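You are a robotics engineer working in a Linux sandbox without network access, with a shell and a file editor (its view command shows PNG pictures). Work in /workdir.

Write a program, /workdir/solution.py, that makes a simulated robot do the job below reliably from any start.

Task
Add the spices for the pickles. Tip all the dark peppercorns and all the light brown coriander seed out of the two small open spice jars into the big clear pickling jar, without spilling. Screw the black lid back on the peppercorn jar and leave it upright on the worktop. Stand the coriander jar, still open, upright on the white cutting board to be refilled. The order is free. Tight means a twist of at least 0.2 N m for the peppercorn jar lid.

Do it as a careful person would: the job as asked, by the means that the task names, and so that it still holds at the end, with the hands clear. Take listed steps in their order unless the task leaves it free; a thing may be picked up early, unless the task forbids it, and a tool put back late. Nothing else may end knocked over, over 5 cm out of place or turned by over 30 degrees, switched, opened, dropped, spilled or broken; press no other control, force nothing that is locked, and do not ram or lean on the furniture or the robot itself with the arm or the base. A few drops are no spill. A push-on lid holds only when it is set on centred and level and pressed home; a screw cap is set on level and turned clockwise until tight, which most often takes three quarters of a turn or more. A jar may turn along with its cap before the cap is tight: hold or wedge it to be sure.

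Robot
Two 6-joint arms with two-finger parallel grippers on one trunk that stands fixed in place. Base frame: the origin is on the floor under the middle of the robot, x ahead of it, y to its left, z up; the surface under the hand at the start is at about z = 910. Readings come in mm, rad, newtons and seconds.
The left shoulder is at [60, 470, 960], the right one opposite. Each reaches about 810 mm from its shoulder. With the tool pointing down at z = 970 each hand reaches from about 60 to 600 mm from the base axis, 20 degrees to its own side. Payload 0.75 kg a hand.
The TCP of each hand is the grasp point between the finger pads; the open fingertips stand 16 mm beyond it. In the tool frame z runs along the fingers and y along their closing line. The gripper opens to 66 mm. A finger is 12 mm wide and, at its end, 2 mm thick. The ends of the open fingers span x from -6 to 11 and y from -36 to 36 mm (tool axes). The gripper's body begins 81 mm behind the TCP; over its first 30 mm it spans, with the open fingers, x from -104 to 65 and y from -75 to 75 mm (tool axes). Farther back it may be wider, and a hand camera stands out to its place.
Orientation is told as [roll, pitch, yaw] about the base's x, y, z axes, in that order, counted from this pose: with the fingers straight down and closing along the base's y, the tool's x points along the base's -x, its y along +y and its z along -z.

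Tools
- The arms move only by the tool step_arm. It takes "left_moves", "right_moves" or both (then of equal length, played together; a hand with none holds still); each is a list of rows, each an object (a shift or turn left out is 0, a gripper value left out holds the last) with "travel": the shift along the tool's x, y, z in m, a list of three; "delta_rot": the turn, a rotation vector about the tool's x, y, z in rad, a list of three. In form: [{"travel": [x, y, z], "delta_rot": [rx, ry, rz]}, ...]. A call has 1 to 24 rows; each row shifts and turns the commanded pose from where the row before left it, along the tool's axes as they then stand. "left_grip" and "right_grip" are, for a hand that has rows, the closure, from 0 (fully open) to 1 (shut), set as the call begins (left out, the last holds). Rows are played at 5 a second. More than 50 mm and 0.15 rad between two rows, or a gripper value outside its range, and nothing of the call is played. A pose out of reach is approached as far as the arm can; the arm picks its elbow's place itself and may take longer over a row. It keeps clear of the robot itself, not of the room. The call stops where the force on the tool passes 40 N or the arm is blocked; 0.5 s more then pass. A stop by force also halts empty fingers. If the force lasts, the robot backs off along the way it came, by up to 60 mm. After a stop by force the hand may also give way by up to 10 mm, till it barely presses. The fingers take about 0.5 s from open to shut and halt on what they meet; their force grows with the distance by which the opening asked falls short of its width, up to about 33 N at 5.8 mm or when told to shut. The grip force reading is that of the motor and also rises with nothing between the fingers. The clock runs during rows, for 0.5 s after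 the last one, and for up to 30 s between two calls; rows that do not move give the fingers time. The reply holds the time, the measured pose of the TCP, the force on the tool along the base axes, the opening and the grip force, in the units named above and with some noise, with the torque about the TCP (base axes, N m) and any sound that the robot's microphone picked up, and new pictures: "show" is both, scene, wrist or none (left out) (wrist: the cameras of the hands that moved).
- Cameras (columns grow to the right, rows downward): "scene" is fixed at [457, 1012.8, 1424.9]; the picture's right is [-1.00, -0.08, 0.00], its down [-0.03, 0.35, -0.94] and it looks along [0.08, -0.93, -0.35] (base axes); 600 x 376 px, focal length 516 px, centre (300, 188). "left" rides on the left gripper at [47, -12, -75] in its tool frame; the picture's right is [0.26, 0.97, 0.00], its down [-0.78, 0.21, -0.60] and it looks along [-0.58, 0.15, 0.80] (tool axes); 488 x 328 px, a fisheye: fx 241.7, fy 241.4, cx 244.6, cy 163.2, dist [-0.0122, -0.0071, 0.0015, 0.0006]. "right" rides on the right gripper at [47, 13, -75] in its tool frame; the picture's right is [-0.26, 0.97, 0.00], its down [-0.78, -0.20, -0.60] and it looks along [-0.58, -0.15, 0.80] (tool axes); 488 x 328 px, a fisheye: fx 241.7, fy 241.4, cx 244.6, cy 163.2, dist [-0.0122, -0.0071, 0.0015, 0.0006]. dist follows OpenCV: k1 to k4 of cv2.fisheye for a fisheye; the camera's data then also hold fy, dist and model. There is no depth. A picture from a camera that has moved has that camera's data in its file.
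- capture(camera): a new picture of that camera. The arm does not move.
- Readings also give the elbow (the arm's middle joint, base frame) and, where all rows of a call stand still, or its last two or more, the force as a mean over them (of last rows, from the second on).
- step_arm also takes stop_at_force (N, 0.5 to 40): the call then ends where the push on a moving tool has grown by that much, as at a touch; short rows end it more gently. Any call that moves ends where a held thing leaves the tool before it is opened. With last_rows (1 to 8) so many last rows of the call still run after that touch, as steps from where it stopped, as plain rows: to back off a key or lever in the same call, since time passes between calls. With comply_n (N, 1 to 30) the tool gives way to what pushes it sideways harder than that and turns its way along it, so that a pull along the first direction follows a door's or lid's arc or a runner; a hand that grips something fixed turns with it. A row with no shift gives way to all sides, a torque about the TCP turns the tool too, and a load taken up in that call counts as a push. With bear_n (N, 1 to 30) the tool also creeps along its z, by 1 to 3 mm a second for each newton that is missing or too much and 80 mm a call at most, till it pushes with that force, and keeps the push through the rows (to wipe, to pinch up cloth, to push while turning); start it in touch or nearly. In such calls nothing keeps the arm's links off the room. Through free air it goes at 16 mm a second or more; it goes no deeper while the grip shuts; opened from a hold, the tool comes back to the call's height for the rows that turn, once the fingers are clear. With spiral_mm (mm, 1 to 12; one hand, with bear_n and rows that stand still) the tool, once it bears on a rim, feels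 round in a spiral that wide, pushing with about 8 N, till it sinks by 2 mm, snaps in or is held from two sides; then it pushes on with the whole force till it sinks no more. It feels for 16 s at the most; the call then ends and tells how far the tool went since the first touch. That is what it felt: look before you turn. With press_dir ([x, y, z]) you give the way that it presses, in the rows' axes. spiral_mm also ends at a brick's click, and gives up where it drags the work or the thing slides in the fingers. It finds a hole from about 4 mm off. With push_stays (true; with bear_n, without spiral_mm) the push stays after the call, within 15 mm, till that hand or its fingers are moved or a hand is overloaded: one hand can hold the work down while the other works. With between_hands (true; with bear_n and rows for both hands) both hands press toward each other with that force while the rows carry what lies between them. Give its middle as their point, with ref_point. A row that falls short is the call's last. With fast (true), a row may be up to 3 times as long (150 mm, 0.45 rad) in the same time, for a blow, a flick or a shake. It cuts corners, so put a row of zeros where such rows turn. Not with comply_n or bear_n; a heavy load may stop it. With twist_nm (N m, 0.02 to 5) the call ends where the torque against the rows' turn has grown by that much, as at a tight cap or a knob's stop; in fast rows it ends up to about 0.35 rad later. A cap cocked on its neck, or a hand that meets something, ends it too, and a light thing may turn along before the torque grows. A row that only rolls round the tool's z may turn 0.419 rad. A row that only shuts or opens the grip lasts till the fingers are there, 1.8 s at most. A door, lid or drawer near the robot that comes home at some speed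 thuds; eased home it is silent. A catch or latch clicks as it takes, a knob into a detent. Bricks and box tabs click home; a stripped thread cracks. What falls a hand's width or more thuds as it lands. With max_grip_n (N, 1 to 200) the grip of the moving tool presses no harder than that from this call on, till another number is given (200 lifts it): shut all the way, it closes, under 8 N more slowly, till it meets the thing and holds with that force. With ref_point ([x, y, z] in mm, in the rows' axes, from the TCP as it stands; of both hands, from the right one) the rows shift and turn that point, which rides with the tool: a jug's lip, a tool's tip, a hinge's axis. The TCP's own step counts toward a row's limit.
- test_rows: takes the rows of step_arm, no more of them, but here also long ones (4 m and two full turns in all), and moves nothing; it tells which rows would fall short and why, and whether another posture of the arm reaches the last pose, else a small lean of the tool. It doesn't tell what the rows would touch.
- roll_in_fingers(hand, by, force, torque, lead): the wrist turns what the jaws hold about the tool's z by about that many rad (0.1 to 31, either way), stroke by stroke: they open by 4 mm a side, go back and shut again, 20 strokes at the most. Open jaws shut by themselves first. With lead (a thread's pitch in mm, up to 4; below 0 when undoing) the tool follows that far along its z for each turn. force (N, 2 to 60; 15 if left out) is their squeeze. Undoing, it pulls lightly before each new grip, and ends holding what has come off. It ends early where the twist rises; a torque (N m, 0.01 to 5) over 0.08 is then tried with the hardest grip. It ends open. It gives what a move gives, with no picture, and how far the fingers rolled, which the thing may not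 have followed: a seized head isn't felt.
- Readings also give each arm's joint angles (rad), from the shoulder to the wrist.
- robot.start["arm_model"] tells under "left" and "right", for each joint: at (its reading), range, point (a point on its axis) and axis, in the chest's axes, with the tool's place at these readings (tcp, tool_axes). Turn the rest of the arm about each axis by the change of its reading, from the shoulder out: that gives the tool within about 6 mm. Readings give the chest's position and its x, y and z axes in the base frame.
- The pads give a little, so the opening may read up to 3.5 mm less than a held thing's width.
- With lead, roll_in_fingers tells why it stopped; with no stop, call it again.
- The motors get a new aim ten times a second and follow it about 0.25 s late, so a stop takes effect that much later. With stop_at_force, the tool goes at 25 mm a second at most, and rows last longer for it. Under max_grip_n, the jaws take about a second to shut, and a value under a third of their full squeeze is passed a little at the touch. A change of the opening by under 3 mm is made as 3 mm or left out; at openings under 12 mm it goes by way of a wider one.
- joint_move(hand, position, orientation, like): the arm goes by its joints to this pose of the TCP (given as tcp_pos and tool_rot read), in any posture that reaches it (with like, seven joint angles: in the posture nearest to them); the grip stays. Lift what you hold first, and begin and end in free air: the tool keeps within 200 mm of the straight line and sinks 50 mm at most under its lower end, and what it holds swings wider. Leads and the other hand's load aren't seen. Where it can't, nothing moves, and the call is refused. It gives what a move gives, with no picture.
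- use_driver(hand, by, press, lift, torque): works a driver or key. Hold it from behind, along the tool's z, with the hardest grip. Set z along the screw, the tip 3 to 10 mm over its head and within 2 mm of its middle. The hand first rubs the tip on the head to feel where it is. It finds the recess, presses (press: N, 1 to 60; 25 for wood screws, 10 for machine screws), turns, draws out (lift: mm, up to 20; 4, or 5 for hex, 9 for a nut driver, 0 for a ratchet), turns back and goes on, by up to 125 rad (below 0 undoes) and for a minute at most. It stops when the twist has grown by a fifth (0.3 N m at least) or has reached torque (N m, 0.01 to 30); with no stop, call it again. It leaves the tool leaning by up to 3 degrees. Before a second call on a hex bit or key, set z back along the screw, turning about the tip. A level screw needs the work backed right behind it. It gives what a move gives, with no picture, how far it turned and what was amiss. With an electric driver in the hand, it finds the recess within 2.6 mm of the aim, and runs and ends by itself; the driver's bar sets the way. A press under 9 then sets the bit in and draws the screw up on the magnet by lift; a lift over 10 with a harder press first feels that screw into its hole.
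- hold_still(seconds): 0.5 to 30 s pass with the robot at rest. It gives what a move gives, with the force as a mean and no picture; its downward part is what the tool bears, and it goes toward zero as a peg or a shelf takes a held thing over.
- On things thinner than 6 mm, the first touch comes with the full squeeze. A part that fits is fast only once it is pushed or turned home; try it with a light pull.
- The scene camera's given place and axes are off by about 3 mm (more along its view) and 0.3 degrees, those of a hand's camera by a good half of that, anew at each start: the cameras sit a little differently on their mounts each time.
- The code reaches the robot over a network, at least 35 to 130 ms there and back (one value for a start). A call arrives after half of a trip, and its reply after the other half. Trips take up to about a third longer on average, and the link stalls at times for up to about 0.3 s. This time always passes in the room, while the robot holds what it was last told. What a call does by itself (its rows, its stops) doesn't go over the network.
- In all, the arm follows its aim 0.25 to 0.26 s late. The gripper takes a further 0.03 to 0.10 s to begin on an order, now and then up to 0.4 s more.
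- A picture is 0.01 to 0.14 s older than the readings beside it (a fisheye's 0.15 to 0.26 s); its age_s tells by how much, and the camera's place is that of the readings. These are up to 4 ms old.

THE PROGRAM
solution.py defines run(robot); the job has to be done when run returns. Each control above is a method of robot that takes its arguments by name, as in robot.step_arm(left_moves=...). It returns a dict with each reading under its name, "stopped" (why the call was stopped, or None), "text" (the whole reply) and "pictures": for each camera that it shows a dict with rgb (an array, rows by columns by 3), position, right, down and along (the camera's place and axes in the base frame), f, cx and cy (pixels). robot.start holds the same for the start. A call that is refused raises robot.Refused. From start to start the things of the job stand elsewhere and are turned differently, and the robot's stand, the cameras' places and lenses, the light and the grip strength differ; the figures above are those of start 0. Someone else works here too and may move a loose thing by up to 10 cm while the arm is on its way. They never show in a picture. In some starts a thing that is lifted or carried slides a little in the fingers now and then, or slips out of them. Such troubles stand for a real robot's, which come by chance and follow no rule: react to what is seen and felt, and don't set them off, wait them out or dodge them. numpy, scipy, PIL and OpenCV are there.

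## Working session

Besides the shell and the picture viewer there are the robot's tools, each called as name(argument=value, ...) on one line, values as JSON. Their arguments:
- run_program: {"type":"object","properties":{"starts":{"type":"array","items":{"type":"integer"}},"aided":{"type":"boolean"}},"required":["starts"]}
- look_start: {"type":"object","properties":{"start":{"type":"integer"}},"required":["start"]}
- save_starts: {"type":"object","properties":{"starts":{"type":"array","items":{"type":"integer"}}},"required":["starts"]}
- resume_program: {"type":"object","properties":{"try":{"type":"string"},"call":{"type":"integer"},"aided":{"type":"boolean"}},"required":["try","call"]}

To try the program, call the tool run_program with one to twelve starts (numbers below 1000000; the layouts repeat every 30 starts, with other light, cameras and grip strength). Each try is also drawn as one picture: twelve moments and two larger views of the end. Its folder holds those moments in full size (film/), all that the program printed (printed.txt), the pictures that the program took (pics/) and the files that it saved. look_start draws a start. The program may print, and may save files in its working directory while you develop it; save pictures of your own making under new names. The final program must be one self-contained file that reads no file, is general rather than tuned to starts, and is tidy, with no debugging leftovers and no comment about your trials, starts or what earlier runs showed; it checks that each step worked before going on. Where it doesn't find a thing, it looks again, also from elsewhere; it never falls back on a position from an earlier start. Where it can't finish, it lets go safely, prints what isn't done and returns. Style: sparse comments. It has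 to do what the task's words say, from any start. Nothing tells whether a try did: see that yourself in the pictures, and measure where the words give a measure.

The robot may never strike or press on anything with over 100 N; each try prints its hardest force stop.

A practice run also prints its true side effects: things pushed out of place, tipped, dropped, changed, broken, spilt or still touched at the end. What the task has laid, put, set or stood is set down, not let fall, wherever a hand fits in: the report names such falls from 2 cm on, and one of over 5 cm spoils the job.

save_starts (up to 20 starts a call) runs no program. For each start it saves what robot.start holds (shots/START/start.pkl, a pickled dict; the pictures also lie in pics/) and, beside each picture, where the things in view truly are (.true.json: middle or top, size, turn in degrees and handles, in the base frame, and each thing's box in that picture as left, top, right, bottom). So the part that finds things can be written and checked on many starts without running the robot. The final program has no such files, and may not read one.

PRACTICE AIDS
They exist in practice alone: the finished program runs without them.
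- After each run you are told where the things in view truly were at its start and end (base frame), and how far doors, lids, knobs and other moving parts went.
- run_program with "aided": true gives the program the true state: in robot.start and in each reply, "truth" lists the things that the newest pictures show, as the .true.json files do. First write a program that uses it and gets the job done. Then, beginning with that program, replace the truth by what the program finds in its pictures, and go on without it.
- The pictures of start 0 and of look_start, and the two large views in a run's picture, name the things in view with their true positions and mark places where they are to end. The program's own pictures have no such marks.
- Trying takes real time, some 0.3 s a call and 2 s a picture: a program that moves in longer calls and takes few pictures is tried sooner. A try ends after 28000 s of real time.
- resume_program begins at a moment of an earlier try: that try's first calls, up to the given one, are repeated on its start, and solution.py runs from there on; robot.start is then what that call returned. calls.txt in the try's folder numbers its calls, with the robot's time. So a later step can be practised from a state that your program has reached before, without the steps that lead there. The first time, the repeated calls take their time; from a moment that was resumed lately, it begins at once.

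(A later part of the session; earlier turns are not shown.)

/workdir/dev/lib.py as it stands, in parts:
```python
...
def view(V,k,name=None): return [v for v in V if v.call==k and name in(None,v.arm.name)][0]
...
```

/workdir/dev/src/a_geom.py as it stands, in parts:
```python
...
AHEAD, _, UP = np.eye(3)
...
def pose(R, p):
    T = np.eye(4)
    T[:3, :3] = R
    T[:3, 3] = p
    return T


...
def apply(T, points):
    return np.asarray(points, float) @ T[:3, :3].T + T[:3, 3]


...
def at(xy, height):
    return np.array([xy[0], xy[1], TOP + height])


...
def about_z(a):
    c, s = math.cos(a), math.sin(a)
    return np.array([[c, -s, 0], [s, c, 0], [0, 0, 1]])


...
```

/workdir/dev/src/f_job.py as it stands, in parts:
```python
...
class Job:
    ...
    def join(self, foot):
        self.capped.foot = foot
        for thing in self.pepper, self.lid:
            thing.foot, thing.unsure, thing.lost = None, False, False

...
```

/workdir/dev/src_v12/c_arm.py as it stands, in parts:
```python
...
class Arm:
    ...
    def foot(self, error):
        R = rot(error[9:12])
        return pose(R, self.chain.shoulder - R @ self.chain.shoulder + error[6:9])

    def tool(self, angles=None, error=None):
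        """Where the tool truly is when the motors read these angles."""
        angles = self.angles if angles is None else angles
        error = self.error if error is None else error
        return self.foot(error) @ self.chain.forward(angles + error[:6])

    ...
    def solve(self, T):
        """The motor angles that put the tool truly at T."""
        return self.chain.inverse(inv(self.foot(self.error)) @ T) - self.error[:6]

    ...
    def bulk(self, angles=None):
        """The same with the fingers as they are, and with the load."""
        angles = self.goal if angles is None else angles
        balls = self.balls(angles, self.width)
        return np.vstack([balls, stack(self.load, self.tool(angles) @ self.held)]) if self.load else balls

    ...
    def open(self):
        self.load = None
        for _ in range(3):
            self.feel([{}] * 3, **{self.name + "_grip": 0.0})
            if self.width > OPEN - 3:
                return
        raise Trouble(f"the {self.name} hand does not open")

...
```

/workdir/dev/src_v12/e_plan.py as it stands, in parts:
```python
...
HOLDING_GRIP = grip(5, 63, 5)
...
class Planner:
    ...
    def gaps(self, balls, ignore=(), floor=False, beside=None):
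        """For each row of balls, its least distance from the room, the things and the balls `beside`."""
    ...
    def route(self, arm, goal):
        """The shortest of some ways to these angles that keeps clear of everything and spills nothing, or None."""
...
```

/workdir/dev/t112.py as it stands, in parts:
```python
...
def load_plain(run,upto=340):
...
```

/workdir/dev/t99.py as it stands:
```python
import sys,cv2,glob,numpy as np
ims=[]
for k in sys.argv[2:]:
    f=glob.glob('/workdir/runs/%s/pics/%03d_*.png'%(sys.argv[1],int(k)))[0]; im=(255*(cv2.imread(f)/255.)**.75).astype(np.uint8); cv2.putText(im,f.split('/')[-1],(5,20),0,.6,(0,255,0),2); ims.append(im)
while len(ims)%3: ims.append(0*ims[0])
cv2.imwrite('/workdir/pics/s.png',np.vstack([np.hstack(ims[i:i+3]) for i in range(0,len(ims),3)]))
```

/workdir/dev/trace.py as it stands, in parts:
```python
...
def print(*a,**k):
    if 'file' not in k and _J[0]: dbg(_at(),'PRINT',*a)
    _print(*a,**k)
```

run_program(starts=[404,434,423,425,438,440,441,442,444,445,447,448])

```text
start 404: the program ran to its end; ended at 635 s after 325 calls; force stops 0; side effects: none; picture: runs/045_start404/film.png
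truly, at the start (base frame, mm): peppercorn jar middle [387.0, 239.0, 956.0], turned 91.0 degrees; pickling jar middle [489.0, 118.0, 1005.0], turned 104.0 degrees; coriander jar middle [476.0, -170.0, 956.0], turned -111.0 degrees; cutting board top [699.0, -310.0, 920.0], turned -90.0 degrees; peppercorn jar lid middle [380.0, 170.0, 917.0], turned -90.0 degrees; pickling cucumber middle [610.0, -287.0, 934.0], turned -132.0 degrees; top drawer middle [509.0, 478.0, 784.0], slid to 0.0 (shut 0.0, open 475.0); jar lid middle [650.0, 390.0, 916.0], turned -90.0 degrees
truly, at the end (base frame, mm): peppercorn jar middle [310.0, 60.0, 956.0], turned 80.0 degrees; pickling jar middle [489.0, 118.0, 1005.0], turned 104.0 degrees; coriander jar middle [632.0, -419.0, 966.0], turned -92.0 degrees; cutting board top [699.0, -310.0, 920.0], turned -90.0 degrees; pickling cucumber middle [610.0, -287.0, 934.0], turned -132.0 degrees; top drawer middle [509.0, 478.0, 784.0], slid to 0.0 (shut 0.0, open 475.0); jar lid middle [650.0, 390.0, 916.0], turned -90.0 degrees; peppercorn jar lid middle [310.0, 60.0, 999.0], turned -176.0 degrees
truly, parts that move: top drawer slides from 0 (shut) to 475 (open) mm: 0 at the start, 0 to 0 on the way, 0 at the end; kitchen scale tare button slides from 0 (shut) to 2 (open) mm: -0 at the start, -0 to -0 on the way, -0 at the end; browning dial turns from 0 (shut) to 250 (open) degrees: 0 at the start, 0 to 0 on the way, 0 at the end; cancel button slides from 0 (shut) to 2 (open) mm: -0 at the start, -0 to -0 on the way, -0 at the end; second drawer slides from 0 (shut) to 475 (open) mm: 0 at the start, 0 to 0 on the way, 0 at the end
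Trouble: the peppercorn jar has slipped out of the fingers
The lid holds a twist of 0.34 N m.
All steps are done.

start 434: the program ran to its end; ended at 716 s after 381 calls; force stops 0; side effects: none; picture: runs/045_start434/film.png
truly, at the start (base frame, mm): peppercorn jar middle [387.0, 239.0, 956.0], turned 91.0 degrees; pickling jar middle [489.0, 118.0, 1005.0], turned 104.0 degrees; coriander jar middle [476.0, -170.0, 956.0], turned -111.0 degrees; cutting board top [699.0, -310.0, 920.0], turned -90.0 degrees; peppercorn jar lid middle [380.0, 170.0, 917.0], turned -90.0 degrees; pickling cucumber middle [610.0, -287.0, 934.0], turned -132.0 degrees; top drawer middle [509.0, 478.0, 784.0], slid to 0.0 (shut 0.0, open 475.0); jar lid middle [650.0, 390.0, 916.0], turned -90.0 degrees
truly, at the end (base frame, mm): peppercorn jar middle [327.0, 205.0, 956.0], turned 99.0 degrees; pickling jar middle [489.0, 118.0, 1005.0], turned 104.0 degrees; coriander jar middle [634.0, -417.0, 966.0], turned -64.0 degrees; cutting board top [699.0, -310.0, 920.0], turned -90.0 degrees; peppercorn jar lid middle [327.0, 205.0, 999.0], turned -85.0 degrees; pickling cucumber middle [610.0, -287.0, 934.0], turned -132.0 degrees; jar lid middle [650.0, 390.0, 916.0], turned -90.0 degrees
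truly, parts that move: top drawer slides from 0 (shut) to 475 (open) mm: 0 at the start, 0 to 0 on the way, 0 at the end; kitchen scale tare button slides from 0 (shut) to 2 (open) mm: -0 at the start, -0 to -0 on the way, -0 at the end; browning dial turns from 0 (shut) to 250 (open) degrees: 0 at the start, 0 to 0 on the way, 0 at the end; cancel button slides from 0 (shut) to 2 (open) mm: -0 at the start, -0 to -0 on the way, -0 at the end; second drawer slides from 0 (shut) to 475 (open) mm: 0 at the start, 0 to 0 on the way, 0 at the end
Trouble: stopped in row 4 (right hand): the held thing left the tool; the commanded pose is now the measured one
The lid holds a twist of 0.41 N m.
All steps are done.

start 423: the program ran to its end; ended at 518 s after 276 calls; force stops 0; side effects: none; picture: runs/045_start423/film.png
truly, at the start (base frame, mm): peppercorn jar middle [410.0, 227.0, 956.0], turned 93.0 degrees; pickling jar middle [472.0, 14.0, 1005.0], turned 79.0 degrees; coriander jar middle [465.0, -210.0, 956.0], turned 103.0 degrees; cutting board top [699.0, -360.0, 920.0], turned -90.0 degrees; pickling cucumber middle [610.0, -337.0, 934.0], turned -132.0 degrees; pickling cucumber middle [586.0, -239.0, 935.0], turned -112.0 degrees; top drawer middle [509.0, 428.0, 784.0], slid to 0.0 (shut 0.0, open 475.0); peppercorn jar lid middle [380.0, 120.0, 917.0], turned -90.0 degrees; pickling cucumber middle [617.0, -255.0, 934.0], turned -113.0 degrees; jar lid middle [650.0, 340.0, 916.0], turned -90.0 degrees
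truly, at the end (base frame, mm): peppercorn jar middle [410.0, 196.0, 956.0], turned 84.0 degrees; pickling jar middle [472.0, 14.0, 1005.0], turned 80.0 degrees; coriander jar middle [655.0, -465.0, 966.0], turned 89.0 degrees; cutting board top [699.0, -360.0, 920.0], turned -90.0 degrees; peppercorn jar lid middle [410.0, 196.0, 999.0], turned 135.0 degrees; pickling cucumber middle [610.0, -337.0, 934.0], turned -132.0 degrees; pickling cucumber middle [586.0, -239.0, 935.0], turned -112.0 degrees; pickling cucumber middle [617.0, -255.0, 934.0], turned -113.0 degrees; jar lid middle [650.0, 340.0, 916.0], turned -90.0 degrees
truly, parts that move: top drawer slides from 0 (shut) to 475 (open) mm: 0 at the start, 0 to 0 on the way, 0 at the end; kitchen scale tare button slides from 0 (shut) to 2 (open) mm: -0 at the start, -0 to -0 on the way, -0 at the end; browning dial turns from 0 (shut) to 250 (open) degrees: 0 at the start, 0 to 0 on the way, 0 at the end; cancel button slides from 0 (shut) to 2 (open) mm: -0 at the start, -0 to -0 on the way, -0 at the end
The lid holds a twist of 0.42 N m.
All steps are done.

start 425: the program ran to its end; ended at 467 s after 257 calls; force stops 0; side effects: none; picture: runs/045_start425/film.png
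truly, at the start (base frame, mm): peppercorn jar middle [500.0, 226.0, 956.0], turned 37.0 degrees; pickling jar middle [519.0, 62.0, 1005.0], turned 91.0 degrees; coriander jar middle [487.0, -173.0, 956.0], turned 34.0 degrees; peppercorn jar lid middle [430.0, 220.0, 917.0], turned -90.0 degrees
truly, at the end (base frame, mm): peppercorn jar middle [357.0, 181.0, 956.0], turned 28.0 degrees; pickling jar middle [519.0, 62.0, 1005.0], turned 91.0 degrees; coriander jar middle [704.0, -362.0, 966.0], turned 17.0 degrees; cutting board top [749.0, -260.0, 920.0], turned -90.0 degrees; peppercorn jar lid middle [357.0, 181.0, 999.0], turned -54.0 degrees
truly, parts that move: browning dial turns from 0 (shut) to 250 (open) degrees: 0 at the start, 0 to 0 on the way, 0 at the end; kitchen scale tare button slides from 0 (shut) to 2 (open) mm: -0 at the start, -0 to -0 on the way, -0 at the end; top drawer slides from 0 (shut) to 475 (open) mm: 0 at the start, 0 to 0 on the way, 0 at the end
The lid holds a twist of 0.36 N m.
All steps are done.

start 438: the program ran to its end; ended at 588 s after 309 calls; force stops 0; side effects: none; picture: runs/045_start438/film.png
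truly, at the start (base frame, mm): peppercorn jar middle [532.0, 250.0, 956.0], turned 163.0 degrees; pickling jar middle [530.0, 38.0, 1005.0], turned -1.0 degrees; coriander jar middle [429.0, -213.0, 956.0], turned -76.0 degrees; cutting board top [749.0, -360.0, 920.0], turned -90.0 degrees; peppercorn jar lid middle [430.0, 120.0, 917.0], turned -90.0 degrees; pickling cucumber middle [660.0, -337.0, 934.0], turned -132.0 degrees
truly, at the end (base frame, mm): peppercorn jar middle [378.0, 128.0, 956.0], turned 96.0 degrees; pickling jar middle [530.0, 38.0, 1005.0], turned -1.0 degrees; coriander jar middle [706.0, -463.0, 966.0], turned -86.0 degrees; cutting board top [749.0, -360.0, 920.0], turned -90.0 degrees; peppercorn jar lid middle [378.0, 128.0, 999.0], turned -89.0 degrees; pickling cucumber middle [660.0, -337.0, 934.0], turned -132.0 degrees
truly, parts that move: kitchen scale tare button slides from 0 (shut) to 2 (open) mm: -0 at the start, -0 to -0 on the way, -0 at the end; browning dial turns from 0 (shut) to 250 (open) degrees: 0 at the start, 0 to 0 on the way, 0 at the end; cancel button slides from 0 (shut) to 2 (open) mm: -0 at the start, -0 to -0 on the way, -0 at the end; top drawer slides from 0 (shut) to 475 (open) mm: 0 at the start, 0 to 0 on the way, 0 at the end; second drawer slides from 0 (shut) to 475 (open) mm: 0 at the start, 0 to 0 on the way, 0 at the end
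The lid holds a twist of 0.40 N m.
All steps are done.

start 440: the program ran to its end; ended at 756 s after 373 calls; force stops 0; side effects: something was spilt; picture: runs/045_start440/film.png
truly, at the start (base frame, mm): peppercorn jar middle [456.0, 150.0, 956.0], turned -40.0 degrees; pickling jar middle [417.0, -51.0, 1005.0], turned -90.0 degrees; coriander jar middle [454.0, -298.0, 956.0], turned -111.0 degrees; cutting board top [649.0, -360.0, 920.0], turned -90.0 degrees; kitchen scale tare button middle [574.0, 565.0, 929.0], slid to -0.0 (shut 0.0, open 2.0); pickling cucumber middle [560.0, -337.0, 934.0], turned -132.0 degrees; pickling cucumber middle [536.0, -239.0, 935.0], turned -112.0 degrees; jar lid middle [600.0, 340.0, 916.0], turned -90.0 degrees; pickling cucumber middle [567.0, -255.0, 934.0], turned -113.0 degrees; peppercorn jar lid middle [330.0, 120.0, 917.0], turned -90.0 degrees; cutting board middle [649.0, -379.0, 915.0], turned -89.0 degrees; pickling cucumber middle [661.0, -361.0, 935.0], turned -174.0 degrees
truly, at the end (base frame, mm): peppercorn jar middle [339.0, 206.0, 956.0], turned -172.0 degrees; pickling jar middle [417.0, -51.0, 1005.0], turned -90.0 degrees; coriander jar middle [605.0, -463.0, 966.0], turned -90.0 degrees; cutting board top [649.0, -360.0, 920.0], turned -90.0 degrees; peppercorn jar lid middle [339.0, 206.0, 999.0], turned 21.0 degrees; pickling cucumber middle [560.0, -337.0, 934.0], turned -132.0 degrees; kitchen scale tare button middle [574.0, 565.0, 929.0], slid to -0.0 (shut 0.0, open 2.0); pickling cucumber middle [536.0, -239.0, 935.0], turned -112.0 degrees; jar lid middle [600.0, 340.0, 916.0], turned -90.0 degrees; pickling cucumber middle [567.0, -255.0, 934.0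], turned -113.0 degrees; cutting board middle [649.0, -379.0, 915.0], turned -89.0 degrees; pickling cucumber middle [661.0, -361.0, 935.0], turned -174.0 degrees
truly, parts that move: kitchen scale tare button slides from 0 (shut) to 2 (open) mm: -0 at the start, -0 to -0 on the way, -0 at the end; top drawer slides from 0 (shut) to 475 (open) mm: 0 at the start, 0 to 0 on the way, 0 at the end; browning dial turns from 0 (shut) to 250 (open) degrees: 0 at the start, 0 to 0 on the way, 0 at the end; cancel button slides from 0 (shut) to 2 (open) mm: -0 at the start, -0 to -0 on the way, -0 at the end
Trouble: stopped in row 4 (left hand): the held thing left the tool; the commanded pose is now the measured one
Trouble: the right hand cannot get a view of the peppercorn jar
The lid holds a twist of 0.35 N m.
All steps are done. The peppercorn jar fell over while full; seed may be spilt.

start 441: the program ran to its end; ended at 501 s after 263 calls; force stops 0; side effects: none; picture: runs/045_start441/film.png
truly, at the start (base frame, mm): peppercorn jar middle [456.0, 298.0, 956.0], turned 29.0 degrees; pickling jar middle [410.0, -21.0, 1005.0], turned -97.0 degrees; coriander jar middle [298.0, -269.0, 956.0], turned -36.0 degrees; cutting board top [649.0, -360.0, 920.0], turned -90.0 degrees; pickling cucumber middle [560.0, -337.0, 934.0], turned -132.0 degrees; kitchen scale tare button middle [574.0, 565.0, 929.0], slid to -0.0 (shut 0.0, open 2.0); pickling cucumber middle [536.0, -239.0, 935.0], turned -112.0 degrees; jar lid middle [600.0, 340.0, 916.0], turned -90.0 degrees; pickling cucumber middle [567.0, -255.0, 934.0], turned -113.0 degrees; peppercorn jar lid middle [330.0, 120.0, 917.0], turned -90.0 degrees; cutting board middle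 [649.0, -379.0, 915.0], turned -89.0 degrees; pickling cucumber middle [661.0, -361.0, 935.0], turned -174.0 degrees
truly, at the end (base frame, mm): peppercorn jar middle [362.0, 197.0, 956.0], turned -17.0 degrees; pickling jar middle [410.0, -21.0, 1005.0], turned -97.0 degrees; coriander jar middle [603.0, -462.0, 966.0], turned -59.0 degrees; cutting board top [649.0, -360.0, 920.0], turned -90.0 degrees; peppercorn jar lid middle [362.0, 197.0, 999.0], turned 146.0 degrees; pickling cucumber middle [560.0, -337.0, 934.0], turned -132.0 degrees; pickling cucumber middle [536.0, -239.0, 935.0], turned -112.0 degrees; pickling cucumber middle [567.0, -255.0, 934.0], turned -113.0 degrees; jar lid middle [600.0, 340.0, 916.0], turned -90.0 degrees; cutting board middle [649.0, -379.0, 915.0], turned -89.0 degrees; pickling cucumber middle [661.0, -361.0, 935.0], turned -174.0 degrees; pickling cucumber middle [659.0, -313.0, 936.0], turned 173.0 degrees
truly, parts that move: kitchen scale tare button slides from 0 (shut) to 2 (open) mm: -0 at the start, -0 to -0 on the way, -0 at the end; top drawer slides from 0 (shut) to 475 (open) mm: 0 at the start, 0 to 0 on the way, 0 at the end; browning dial turns from 0 (shut) to 250 (open) degrees: 0 at the start, 0 to 0 on the way, 0 at the end; cancel button slides from 0 (shut) to 2 (open) mm: -0 at the start, -0 to -0 on the way, -0 at the end
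The lid holds a twist of 0.32 N m.
All steps are done.

start 442: the program ran to its end; ended at 582 s after 290 calls; force stops 0; side effects: none; picture: runs/045_start442/film.png
truly, at the start (base frame, mm): peppercorn jar middle [326.0, 235.0, 956.0], turned 67.0 degrees; pickling jar middle [428.0, 49.0, 1005.0], turned -2.0 degrees; coriander jar middle [377.0, -149.0, 956.0], turned -64.0 degrees; cutting board top [649.0, -360.0, 920.0], turned -90.0 degrees; pickling cucumber middle [560.0, -337.0, 934.0], turned -132.0 degrees; kitchen scale tare button middle [574.0, 565.0, 929.0], slid to -0.0 (shut 0.0, open 2.0); pickling cucumber middle [536.0, -239.0, 935.0], turned -112.0 degrees; jar lid middle [600.0, 340.0, 916.0], turned -90.0 degrees; pickling cucumber middle [567.0, -255.0, 934.0], turned -113.0 degrees; peppercorn jar lid middle [330.0, 120.0, 917.0], turned -90.0 degrees; cutting board middle [649.0, -379.0, 915.0], turned -89.0 degrees; pickling cucumber middle [661.0, -361.0, 935.0], turned -174.0 degrees
truly, at the end (base frame, mm): peppercorn jar middle [265.0, 272.0, 956.0], turned 80.0 degrees; pickling jar middle [428.0, 49.0, 1005.0], turned -2.0 degrees; coriander jar middle [612.0, -461.0, 966.0], turned -90.0 degrees; cutting board top [649.0, -360.0, 920.0], turned -90.0 degrees; peppercorn jar lid middle [265.0, 272.0, 999.0], turned -34.0 degrees; pickling cucumber middle [560.0, -337.0, 934.0], turned -132.0 degrees; pickling cucumber middle [536.0, -239.0, 935.0], turned -112.0 degrees; jar lid middle [600.0, 340.0, 916.0], turned -90.0 degrees; pickling cucumber middle [567.0, -255.0, 934.0], turned -113.0 degrees; cutting board middle [649.0, -379.0, 915.0], turned -89.0 degrees; pickling cucumber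 middle [661.0, -361.0, 935.0], turned -174.0 degrees
truly, parts that move: kitchen scale tare button slides from 0 (shut) to 2 (open) mm: -0 at the start, -0 to -0 on the way, -0 at the end; top drawer slides from 0 (shut) to 475 (open) mm: 0 at the start, 0 to 0 on the way, 0 at the end; browning dial turns from 0 (shut) to 250 (open) degrees: 0 at the start, 0 to 0 on the way, 0 at the end; cancel button slides from 0 (shut) to 2 (open) mm: -0 at the start, -0 to -0 on the way, -0 at the end; second drawer slides from 0 (shut) to 475 (open) mm: 0 at the start, 0 to 0 on the way, 0 at the end
The lid holds a twist of 0.35 N m.
All steps are done.

start 444: the program ran to its end; ended at 512 s after 277 calls; force stops 0; side effects: none; picture: runs/045_start444/film.png
truly, at the start (base frame, mm): peppercorn jar middle [396.0, 214.0, 956.0], turned 108.0 degrees; pickling jar middle [459.0, 18.0, 1005.0], turned -57.0 degrees; coriander jar middle [386.0, -124.0, 956.0], turned -141.0 degrees; cutting board top [649.0, -360.0, 920.0], turned -90.0 degrees; kitchen scale tare button middle [574.0, 565.0, 929.0], slid to -0.0 (shut 0.0, open 2.0); pickling cucumber middle [560.0, -337.0, 934.0], turned -132.0 degrees; pickling cucumber middle [536.0, -239.0, 935.0], turned -112.0 degrees; jar lid middle [600.0, 340.0, 916.0], turned -90.0 degrees; top drawer middle [459.0, 428.0, 784.0], slid to 0.0 (shut 0.0, open 475.0); pickling cucumber middle [567.0, -255.0, 934.0], turned -113.0 degrees; peppercorn jar lid middle [330.0, 120.0, 917.0], turned -90.0 degrees; cutting board middle [649.0, -379.0, 915.0], turned -89.0 degrees; pickling cucumber middle [661.0, -361.0, 935.0], turned -174.0 degrees
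truly, at the end (base frame, mm): peppercorn jar middle [345.0, 199.0, 956.0], turned 98.0 degrees; pickling jar middle [459.0, 18.0, 1005.0], turned -57.0 degrees; coriander jar middle [615.0, -456.0, 966.0], turned -147.0 degrees; cutting board top [649.0, -360.0, 920.0], turned -90.0 degrees; peppercorn jar lid middle [345.0, 199.0, 999.0], turned 124.0 degrees; pickling cucumber middle [560.0, -337.0, 934.0], turned -132.0 degrees; pickling cucumber middle [536.0, -239.0, 935.0], turned -112.0 degrees; jar lid middle [600.0, 340.0, 916.0], turned -90.0 degrees; pickling cucumber middle [567.0, -255.0, 934.0], turned -113.0 degrees; top drawer middle [459.0, 428.0, 784.0], slid to 0.0 (shut 0.0, open 475.0); cutting board middle [649.0, -379.0, 915.0], turned -89.0 degrees; pickling cucumber middle [661.0, -361.0, 935.0], turned -174.0 degrees; pickling cucumber middle [659.0, -313.0, 936.0], turned 173.0 degrees
truly, parts that move: kitchen scale tare button slides from 0 (shut) to 2 (open) mm: -0 at the start, -0 to -0 on the way, -0 at the end; top drawer slides from 0 (shut) to 475 (open) mm: 0 at the start, 0 to 0 on the way, 0 at the end; browning dial turns from 0 (shut) to 250 (open) degrees: 0 at the start, 0 to 0 on the way, 0 at the end; cancel button slides from 0 (shut) to 2 (open) mm: -0 at the start, -0 to -0 on the way, -0 at the end; second drawer slides from 0 (shut) to 475 (open) mm: 0 at the start, 0 to 0 on the way, 0 at the end
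The lid holds a twist of 0.35 N m.
All steps are done.

start 445: the program ran to its end; ended at 521 s after 274 calls; force stops 0; side effects: none; picture: runs/045_start445/film.png
truly, at the start (base frame, mm): peppercorn jar middle [434.0, 288.0, 956.0], turned 169.0 degrees; pickling jar middle [505.0, 40.0, 1005.0], turned 71.0 degrees; coriander jar middle [415.0, -228.0, 956.0], turned -26.0 degrees; cutting board top [699.0, -360.0, 920.0], turned -90.0 degrees; pickling cucumber middle [610.0, -337.0, 934.0], turned -132.0 degrees; pickling cucumber middle [586.0, -239.0, 935.0], turned -112.0 degrees; top drawer middle [509.0, 428.0, 784.0], slid to 0.0 (shut 0.0, open 475.0); peppercorn jar lid middle [380.0, 120.0, 917.0], turned -90.0 degrees; jar lid middle [650.0, 340.0, 916.0], turned -90.0 degrees; pickling cucumber middle [617.0, -255.0, 934.0], turned -113.0 degrees
truly, at the end (base frame, mm): peppercorn jar middle [315.0, 65.0, 956.0], turned 140.0 degrees; pickling jar middle [505.0, 40.0, 1005.0], turned 71.0 degrees; coriander jar middle [661.0, -455.0, 966.0], turned -34.0 degrees; cutting board top [699.0, -360.0, 920.0], turned -90.0 degrees; pickling cucumber middle [610.0, -337.0, 934.0], turned -132.0 degrees; pickling cucumber middle [586.0, -239.0, 935.0], turned -112.0 degrees; top drawer middle [509.0, 428.0, 784.0], slid to 0.0 (shut 0.0, open 475.0); peppercorn jar lid middle [315.0, 65.0, 999.0], turned 166.0 degrees; pickling cucumber middle [617.0, -255.0, 934.0], turned -113.0 degrees
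truly, parts that move: top drawer slides from 0 (shut) to 475 (open) mm: 0 at the start, 0 to 0 on the way, 0 at the end; kitchen scale tare button slides from 0 (shut) to 2 (open) mm: -0 at the start, -0 to -0 on the way, -0 at the end; cancel button slides from 0 (shut) to 2 (open) mm: -0 at the start, -0 to -0 on the way, -0 at the end; browning dial turns from 0 (shut) to 250 (open) degrees: 0 at the start, 0 to 0 on the way, 0 at the end
The lid holds a twist of 0.44 N m.
All steps are done.

start 447: the program ran to its end; ended at 694 s after 352 calls; force stops 1, the hardest at 40 N; side effects: none; picture: runs/045_start447/film.png
truly, at the start (base frame, mm): peppercorn jar middle [482.0, 268.0, 956.0], turned -119.0 degrees; pickling jar middle [509.0, -50.0, 1005.0], turned 98.0 degrees; coriander jar middle [559.0, -202.0, 956.0], turned -98.0 degrees; cutting board top [749.0, -360.0, 920.0], turned -90.0 degrees; peppercorn jar lid middle [430.0, 120.0, 917.0], turned -90.0 degrees; pickling cucumber middle [660.0, -337.0, 934.0], turned -132.0 degrees
truly, at the end (base frame, mm): peppercorn jar middle [354.0, 84.0, 956.0], turned -18.0 degrees; pickling jar middle [509.0, -50.0, 1005.0], turned 98.0 degrees; coriander jar middle [721.0, -455.0, 966.0], turned -98.0 degrees; cutting board top [749.0, -360.0, 920.0], turned -90.0 degrees; peppercorn jar lid middle [354.0, 84.0, 999.0], turned 32.0 degrees; pickling cucumber middle [660.0, -337.0, 934.0], turned -132.0 degrees
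truly, parts that move: kitchen scale tare button slides from 0 (shut) to 2 (open) mm: -0 at the start, -0 to -0 on the way, -0 at the end; browning dial turns from 0 (shut) to 250 (open) degrees: 0 at the start, 0 to 0 on the way, 0 at the end; cancel button slides from 0 (shut) to 2 (open) mm: -0 at the start, -0 to -0 on the way, -0 at the end; top drawer slides from 0 (shut) to 475 (open) mm: 0 at the start, 0 to 0 on the way, 0 at the end
The lid holds a twist of 0.38 N m.
Trouble: stopped in row 4 (left hand): the force on the tool passed its limit at 40 N (the readings are from after the stop); the commanded pose is now the measured one
Trouble: the capped jar has fallen over
The lid holds a twist of 0.66 N m.
All steps are done.

start 448: the program ran to its end; ended at 588 s after 280 calls; force stops 0; side effects: none; picture: runs/045_start448/film.png
truly, at the start (base frame, mm): peppercorn jar middle [414.0, 299.0, 956.0], turned -157.0 degrees; pickling jar middle [502.0, 119.0, 1005.0], turned -176.0 degrees; coriander jar middle [488.0, -35.0, 956.0], turned 64.0 degrees; cutting board top [699.0, -260.0, 920.0], turned -90.0 degrees; peppercorn jar lid middle [380.0, 220.0, 917.0], turned -90.0 degrees; jar lid middle [650.0, 440.0, 916.0], turned -90.0 degrees; top drawer middle [509.0, 528.0, 784.0], slid to 0.0 (shut 0.0, open 475.0); pickling cucumber middle [610.0, -237.0, 934.0], turned -132.0 degrees
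truly, at the end (base frame, mm): peppercorn jar middle [313.0, 102.0, 956.0], turned 175.0 degrees; pickling jar middle [502.0, 119.0, 1005.0], turned -176.0 degrees; coriander jar middle [641.0, -362.0, 966.0], turned -56.0 degrees; cutting board top [699.0, -260.0, 920.0], turned -90.0 degrees; peppercorn jar lid middle [313.0, 102.0, 999.0], turned -73.0 degrees; jar lid middle [650.0, 440.0, 916.0], turned -90.0 degrees; top drawer middle [509.0, 528.0, 784.0], slid to 0.0 (shut 0.0, open 475.0); pickling cucumber middle [610.0, -237.0, 934.0], turned -132.0 degrees
truly, parts that move: top drawer slides from 0 (shut) to 475 (open) mm: 0 at the start, 0 to 0 on the way, 0 at the end; kitchen scale tare button slides from 0 (shut) to 2 (open) mm: -0 at the start, -0 to -0 on the way, -0 at the end; left pantry cupboard door turns from 0 (shut) to 108 (open) degrees: 0 at the start, 0 to 0 on the way, 0 at the end; second drawer slides from 0 (shut) to 475 (open) mm: 0 at the start, 0 to 0 on the way, 0 at the end
The lid holds a twist of 0.42 N m.
All steps are done.
```

```bash
cd /workdir; cd runs; for r in 045_start440 045_start447; do echo $r; grep -B12 -A4 -m1 hold_still $r/calls.txt | tr '\n' ';'; echo; ls $r/pics | grep png | sed 's/.png//' | tail -n +22 | tr '\n' ' '; echo; ls $r/film; done
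```

```text
045_start440
94 226.0 s step_arm;95 227.2 s step_arm;96 228.4 s step_arm;97 229.6 s step_arm;98 230.8 s step_arm;99 231.6 s step_arm;100 233.1 s step_arm;101 235.0 s step_arm;102 238.7 s step_arm;103 239.5 s step_arm;104 245.1 s step_arm;105 246.9 s step_arm;106 248.0 s hold_still;107 249.1 s hold_still;108 250.7 s step_arm;109 252.5 s step_arm;110 257.1 s step_arm;
055_right 059_right 065_right 070_left 072_left 079_right 080_left 091_right 094_right 096_right 101_right 108_right 113_left 117_left 125_left 130_right 142_left 145_left 148_left 152_left 154_left 156_left 159_left 162_left 164_left 166_right 168_right 171_right 174_right 176_right 178_right 182_right 184_right 186_right 190_left 192_left 194_left 198_left 208_left 218_left 220_left 224_left 229_left 233_right 238_left 239_right 249_left 251_left 253_left 258_left 267_left 269_left 271_left 275_left 279_left 284_left 290_left 295_right 302_right 306_right 312_left 314_left 321_left 327_left 350_left 386_left 398_left 415_right 
00_0s.png
01_23s.png
02_48s.png
03_78s.png
04_131s.png
05_167s.png
06_214s.png
07_268s.png
08_339s.png
09_493s.png
10_621s.png
11_756s.png
045_start447
245 463.3 s step_arm;246 464.5 s step_arm;247 465.7 s step_arm;248 466.9 s step_arm;249 468.0 s step_arm;250 469.4 s step_arm;251 470.2 s step_arm;252 471.0 s step_arm;253 471.8 s step_arm;254 473.1 s step_arm;255 474.1 s step_arm;256 475.7 s step_arm;257 476.8 s hold_still;258 477.8 s hold_still;259 482.8 s step_arm;260 484.2 s step_arm;261 486.0 s step_arm;
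057_right 062_right 066_right 071_left 078_right 079_left 091_right 094_right 096_right 101_right 109_right 114_left 118_left 123_left 127_right 136_left 137_right 147_left 150_left 152_left 156_left 163_left 168_right 172_right 176_right 180_left 184_left 190_left 199_left 224_left 264_left 280_left 303_left 305_left 308_left 315_left 317_left 319_left 323_left 334_left 344_left 348_right 353_right 357_right 363_left 377_left 393_right 
00_0s.png
01_23s.png
02_49s.png
03_73s.png
04_128s.png
05_169s.png
06_228s.png
07_294s.png
08_364s.png
09_457s.png
10_576s.png
11_694s.png
```

View /workdir/runs/045_start440/film.png

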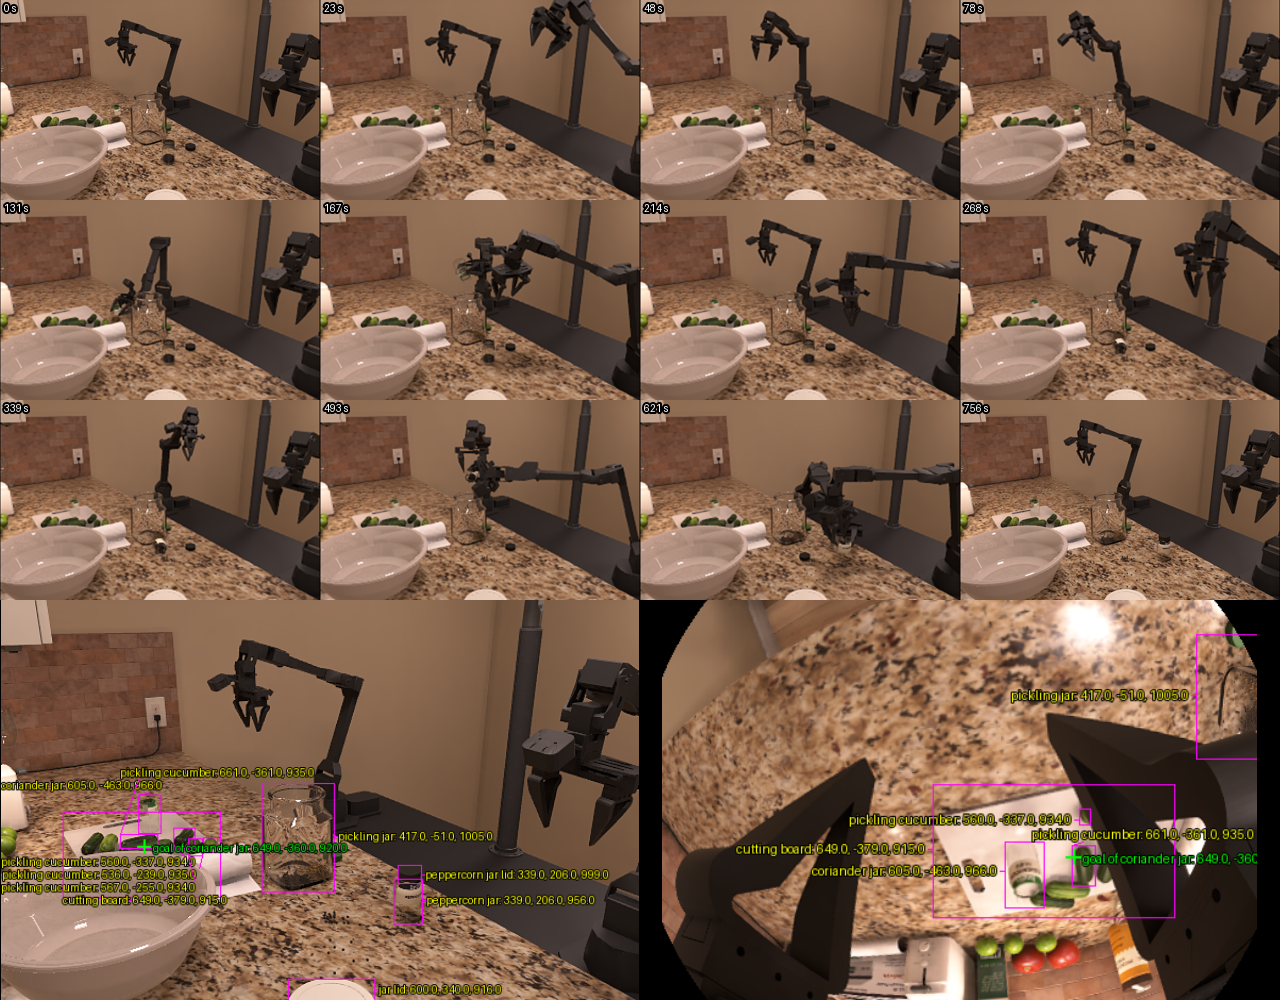

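View /workdir/runs/045_start447/film.png

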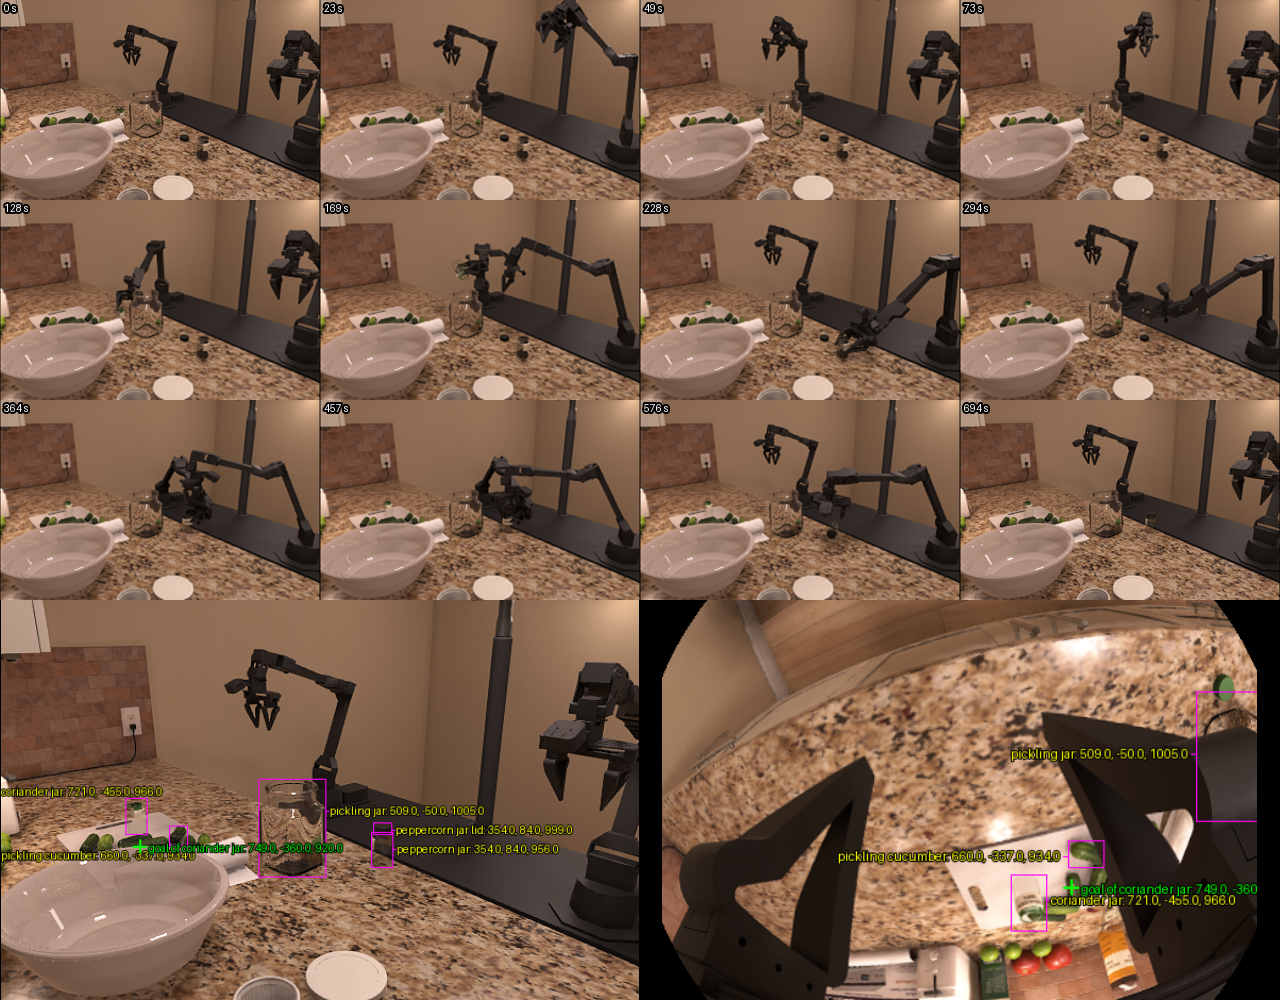

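save_starts(starts=[440,447])

```text
shots/440: start.pkl, pics/000_scene.true.json, pics/000_right.true.json, pics/000_left.true.json
shots/447: start.pkl, pics/000_scene.true.json, pics/000_right.true.json, pics/000_left.true.json
```

```bash
cd /workdir/dev; export OMP_NUM_THREADS=1; python3 t99.py 045_start447 176 199 224 264 280 303; cat > t115.py <<'EOF'
exec(open('t112.py').read().split("J,V=load_plain(")[0])
J,V=load_plain('045_start447',310)
L,R=J.arms
for v in V:
    if v.call>165: T=v.arm.tool(v.angles); print(v.call,v.arm.name,T[:3,3],T[:3,2],v.angles)
h=view(V,176); R.angles=R.goal=h.angles; R.width=45; R.load=J.capped; R.held=HOLDING_GRIP
t=view(V,280); T=L.tool(t.angles); foot=apply(T,11.5*UP); foot[2]=910; print(foot,(R.tool()@R.held)[:3,3])
J.join(foot); J.coriander.foot=at((721,-455),10)
for turn in (0.12,0.16,0.3,0.45):
    U=pose(about_z(-turn)@T[:3,:3],T[:3,3]); L.angles=L.goal=L.solve(U); L.width=66
    path=J.plan.route(L,L.solve(L.tool(L.chain.home))); path=np.vstack([L.goal,path])
    balls=np.array([L.bulk(a) for a in path]); g=J.plan.gaps(balls,floor=True,beside=R.bulk())
    print(turn); print(np.c_[path,[L.tool(a)[:3,3] for a in path],g][:8])
EOF
timeout 500 python3 t115.py
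```

```text
168 right [ 291.08  -80.53 1054.96] [ 0.1   0.18 -0.98] [ 1.02  0.38  1.18  0.02  1.41 -0.06]
172 right [289.69  57.96 979.62] [ 0.97  0.23 -0.09] [ 1.48  0.86  1.29 -1.65  1.3   2.12]
176 right [360.13  69.58 972.29] [ 0.97  0.23 -0.09] [ 1.35  0.94  1.17 -1.71  1.17  2.08]
180 left [ 338.57  227.96 1039.86] [-0.04  0.04 -1.  ] [-0.71  0.26  1.37 -0.03  1.56  0.01]
184 left [434.67 120.57 997.57] [ 0. -0. -1.] [-0.75  0.76  0.76 -0.03  1.61  1.16]
190 left [431.57 121.71 928.05] [ 0.  0. -1.] [-0.75  0.76  0.98 -0.03  1.39  1.17]
199 left [ 355.61   93.81 1067.22] [-0. -0. -1.] [-0.9   0.65  0.71 -0.03  1.78 -2.8 ]
224 left [ 370.37   73.29 1007.01] [-0.  0. -1.] [-0.91  0.73  0.78 -0.03  1.63 -2.8 ]
264 left [ 361.37   74.04 1023.8 ] [ 0.  0. -1.] [-0.92  0.7   0.76 -0.02  1.67 -2.81]
280 left [ 358.37   72.12 1023.34] [ 0.    0.01 -1.  ] [-0.93  0.71  0.76 -0.02  1.68 -1.26]
303 left [ 282.33  192.34 1102.28] [-0.03  0.04 -1.  ] [-0.89  0.22  1.21 -0.03  1.75  0.02]
305 left [ 416.62  198.32 1101.74] [ 0.01  0.04 -1.  ] [-0.66  0.56  0.73  0.01  1.86  1.26]
308 left [ 218.53   76.08 1099.96] [-0.04  0.02 -1.  ] [-1.17  0.46  0.89 -0.05  1.82 -1.27]
[358.41  72.25 910.  ] [365.13  70.53 908.86]
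0.12
[[  -0.93    0.71    0.76   -0.02    1.67   -1.14  358.37   72.12 1023.34   11.61]
 [  -0.9     0.66    0.78   -0.02    1.68   -1.1   365.33   88.19 1040.83   16.9 ]
 [  -0.87    0.61    0.8    -0.02    1.69   -1.06  371.16  104.81 1057.81   31.85]
 [  -0.84    0.56    0.82   -0.01    1.7    -1.02  375.84  121.89 1074.25   51.  ]
 [  -0.81    0.51    0.84   -0.01    1.7    -0.99  379.35  139.34 1090.13   71.76]
 [  -0.77    0.46    0.86   -0.01    1.71   -0.95  381.67  157.07 1105.41   93.08]
 [  -0.74    0.42    0.88   -0.01    1.72   -0.91  382.81  175.   1120.09  105.71]
 [  -0.71    0.37    0.91   -0.01    1.73   -0.87  382.77  193.02 1134.13  108.  ]]
0.16
[[  -0.93    0.7     0.76   -0.02    1.67   -1.1   358.37   72.12 1023.34   11.82]
 [  -0.9     0.66    0.78   -0.02    1.68   -1.06  365.33   88.2  1040.83   16.8 ]
 [  -0.87    0.61    0.8    -0.02    1.69   -1.02  371.16  104.82 1057.81   31.59]
 [  -0.84    0.56    0.82   -0.01    1.7    -0.99  375.84  121.9  1074.24   50.68]
 [  -0.81    0.51    0.84   -0.01    1.7    -0.95  379.35  139.35 1090.12   71.42]
 [  -0.77    0.46    0.86   -0.01    1.71   -0.91  381.67  157.08 1105.4    92.75]
 [  -0.74    0.42    0.89   -0.01    1.72   -0.88  382.81  175.   1120.07  105.72]
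 [  -0.71    0.37    0.91   -0.01    1.73   -0.84  382.77  193.03 1134.12  108.01]]
0.3
[[  -0.93    0.7     0.76   -0.02    1.67   -0.96  358.37   72.12 1023.34   11.9 ]
 [  -0.9     0.66    0.78   -0.02    1.68   -0.93  365.33   88.2  1040.82   16.6 ]
 [  -0.87    0.61    0.8    -0.01    1.69   -0.89  371.16  104.83 1057.79   30.87]
 [  -0.84    0.56    0.82   -0.01    1.69   -0.86  375.84  121.91 1074.22   49.76]
 [  -0.81    0.51    0.85   -0.01    1.7    -0.83  379.34  139.37 1090.08   70.45]
 [  -0.78    0.46    0.87   -0.01    1.71   -0.8   381.67  157.1  1105.36   91.79]
 [  -0.74    0.41    0.89   -0.01    1.72   -0.77  382.81  175.02 1120.03  105.78]
 [  -0.71    0.37    0.91   -0.01    1.72   -0.73  382.77  193.05 1134.06  108.06]]
0.45
[[  -0.93    0.7     0.76   -0.02    1.67   -0.81  358.37   72.12 1023.34   12.85]
 [  -0.93    0.65    0.79   -0.02    1.7    -0.81  350.     83.35 1043.34   24.32]
 [  -0.93    0.6     0.8    -0.02    1.74   -0.81  341.63   94.57 1063.34   35.2 ]
 [  -0.93    0.55    0.8    -0.02    1.78   -0.81  333.26  105.79 1083.34   36.8 ]
 [  -0.89    0.52    0.83   -0.01    1.79   -0.77  343.43  125.35 1090.07   53.94]
 [  -0.84    0.49    0.86   -0.01    1.79   -0.73  352.29  145.21 1096.51   69.37]
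 [  -0.8     0.45    0.89   -0.01    1.8    -0.69  359.84  165.29 1102.66   85.9 ]
 [  -0.75    0.42    0.91   -0.01    1.8    -0.65  366.09  185.5  1108.5   102.97]]
```

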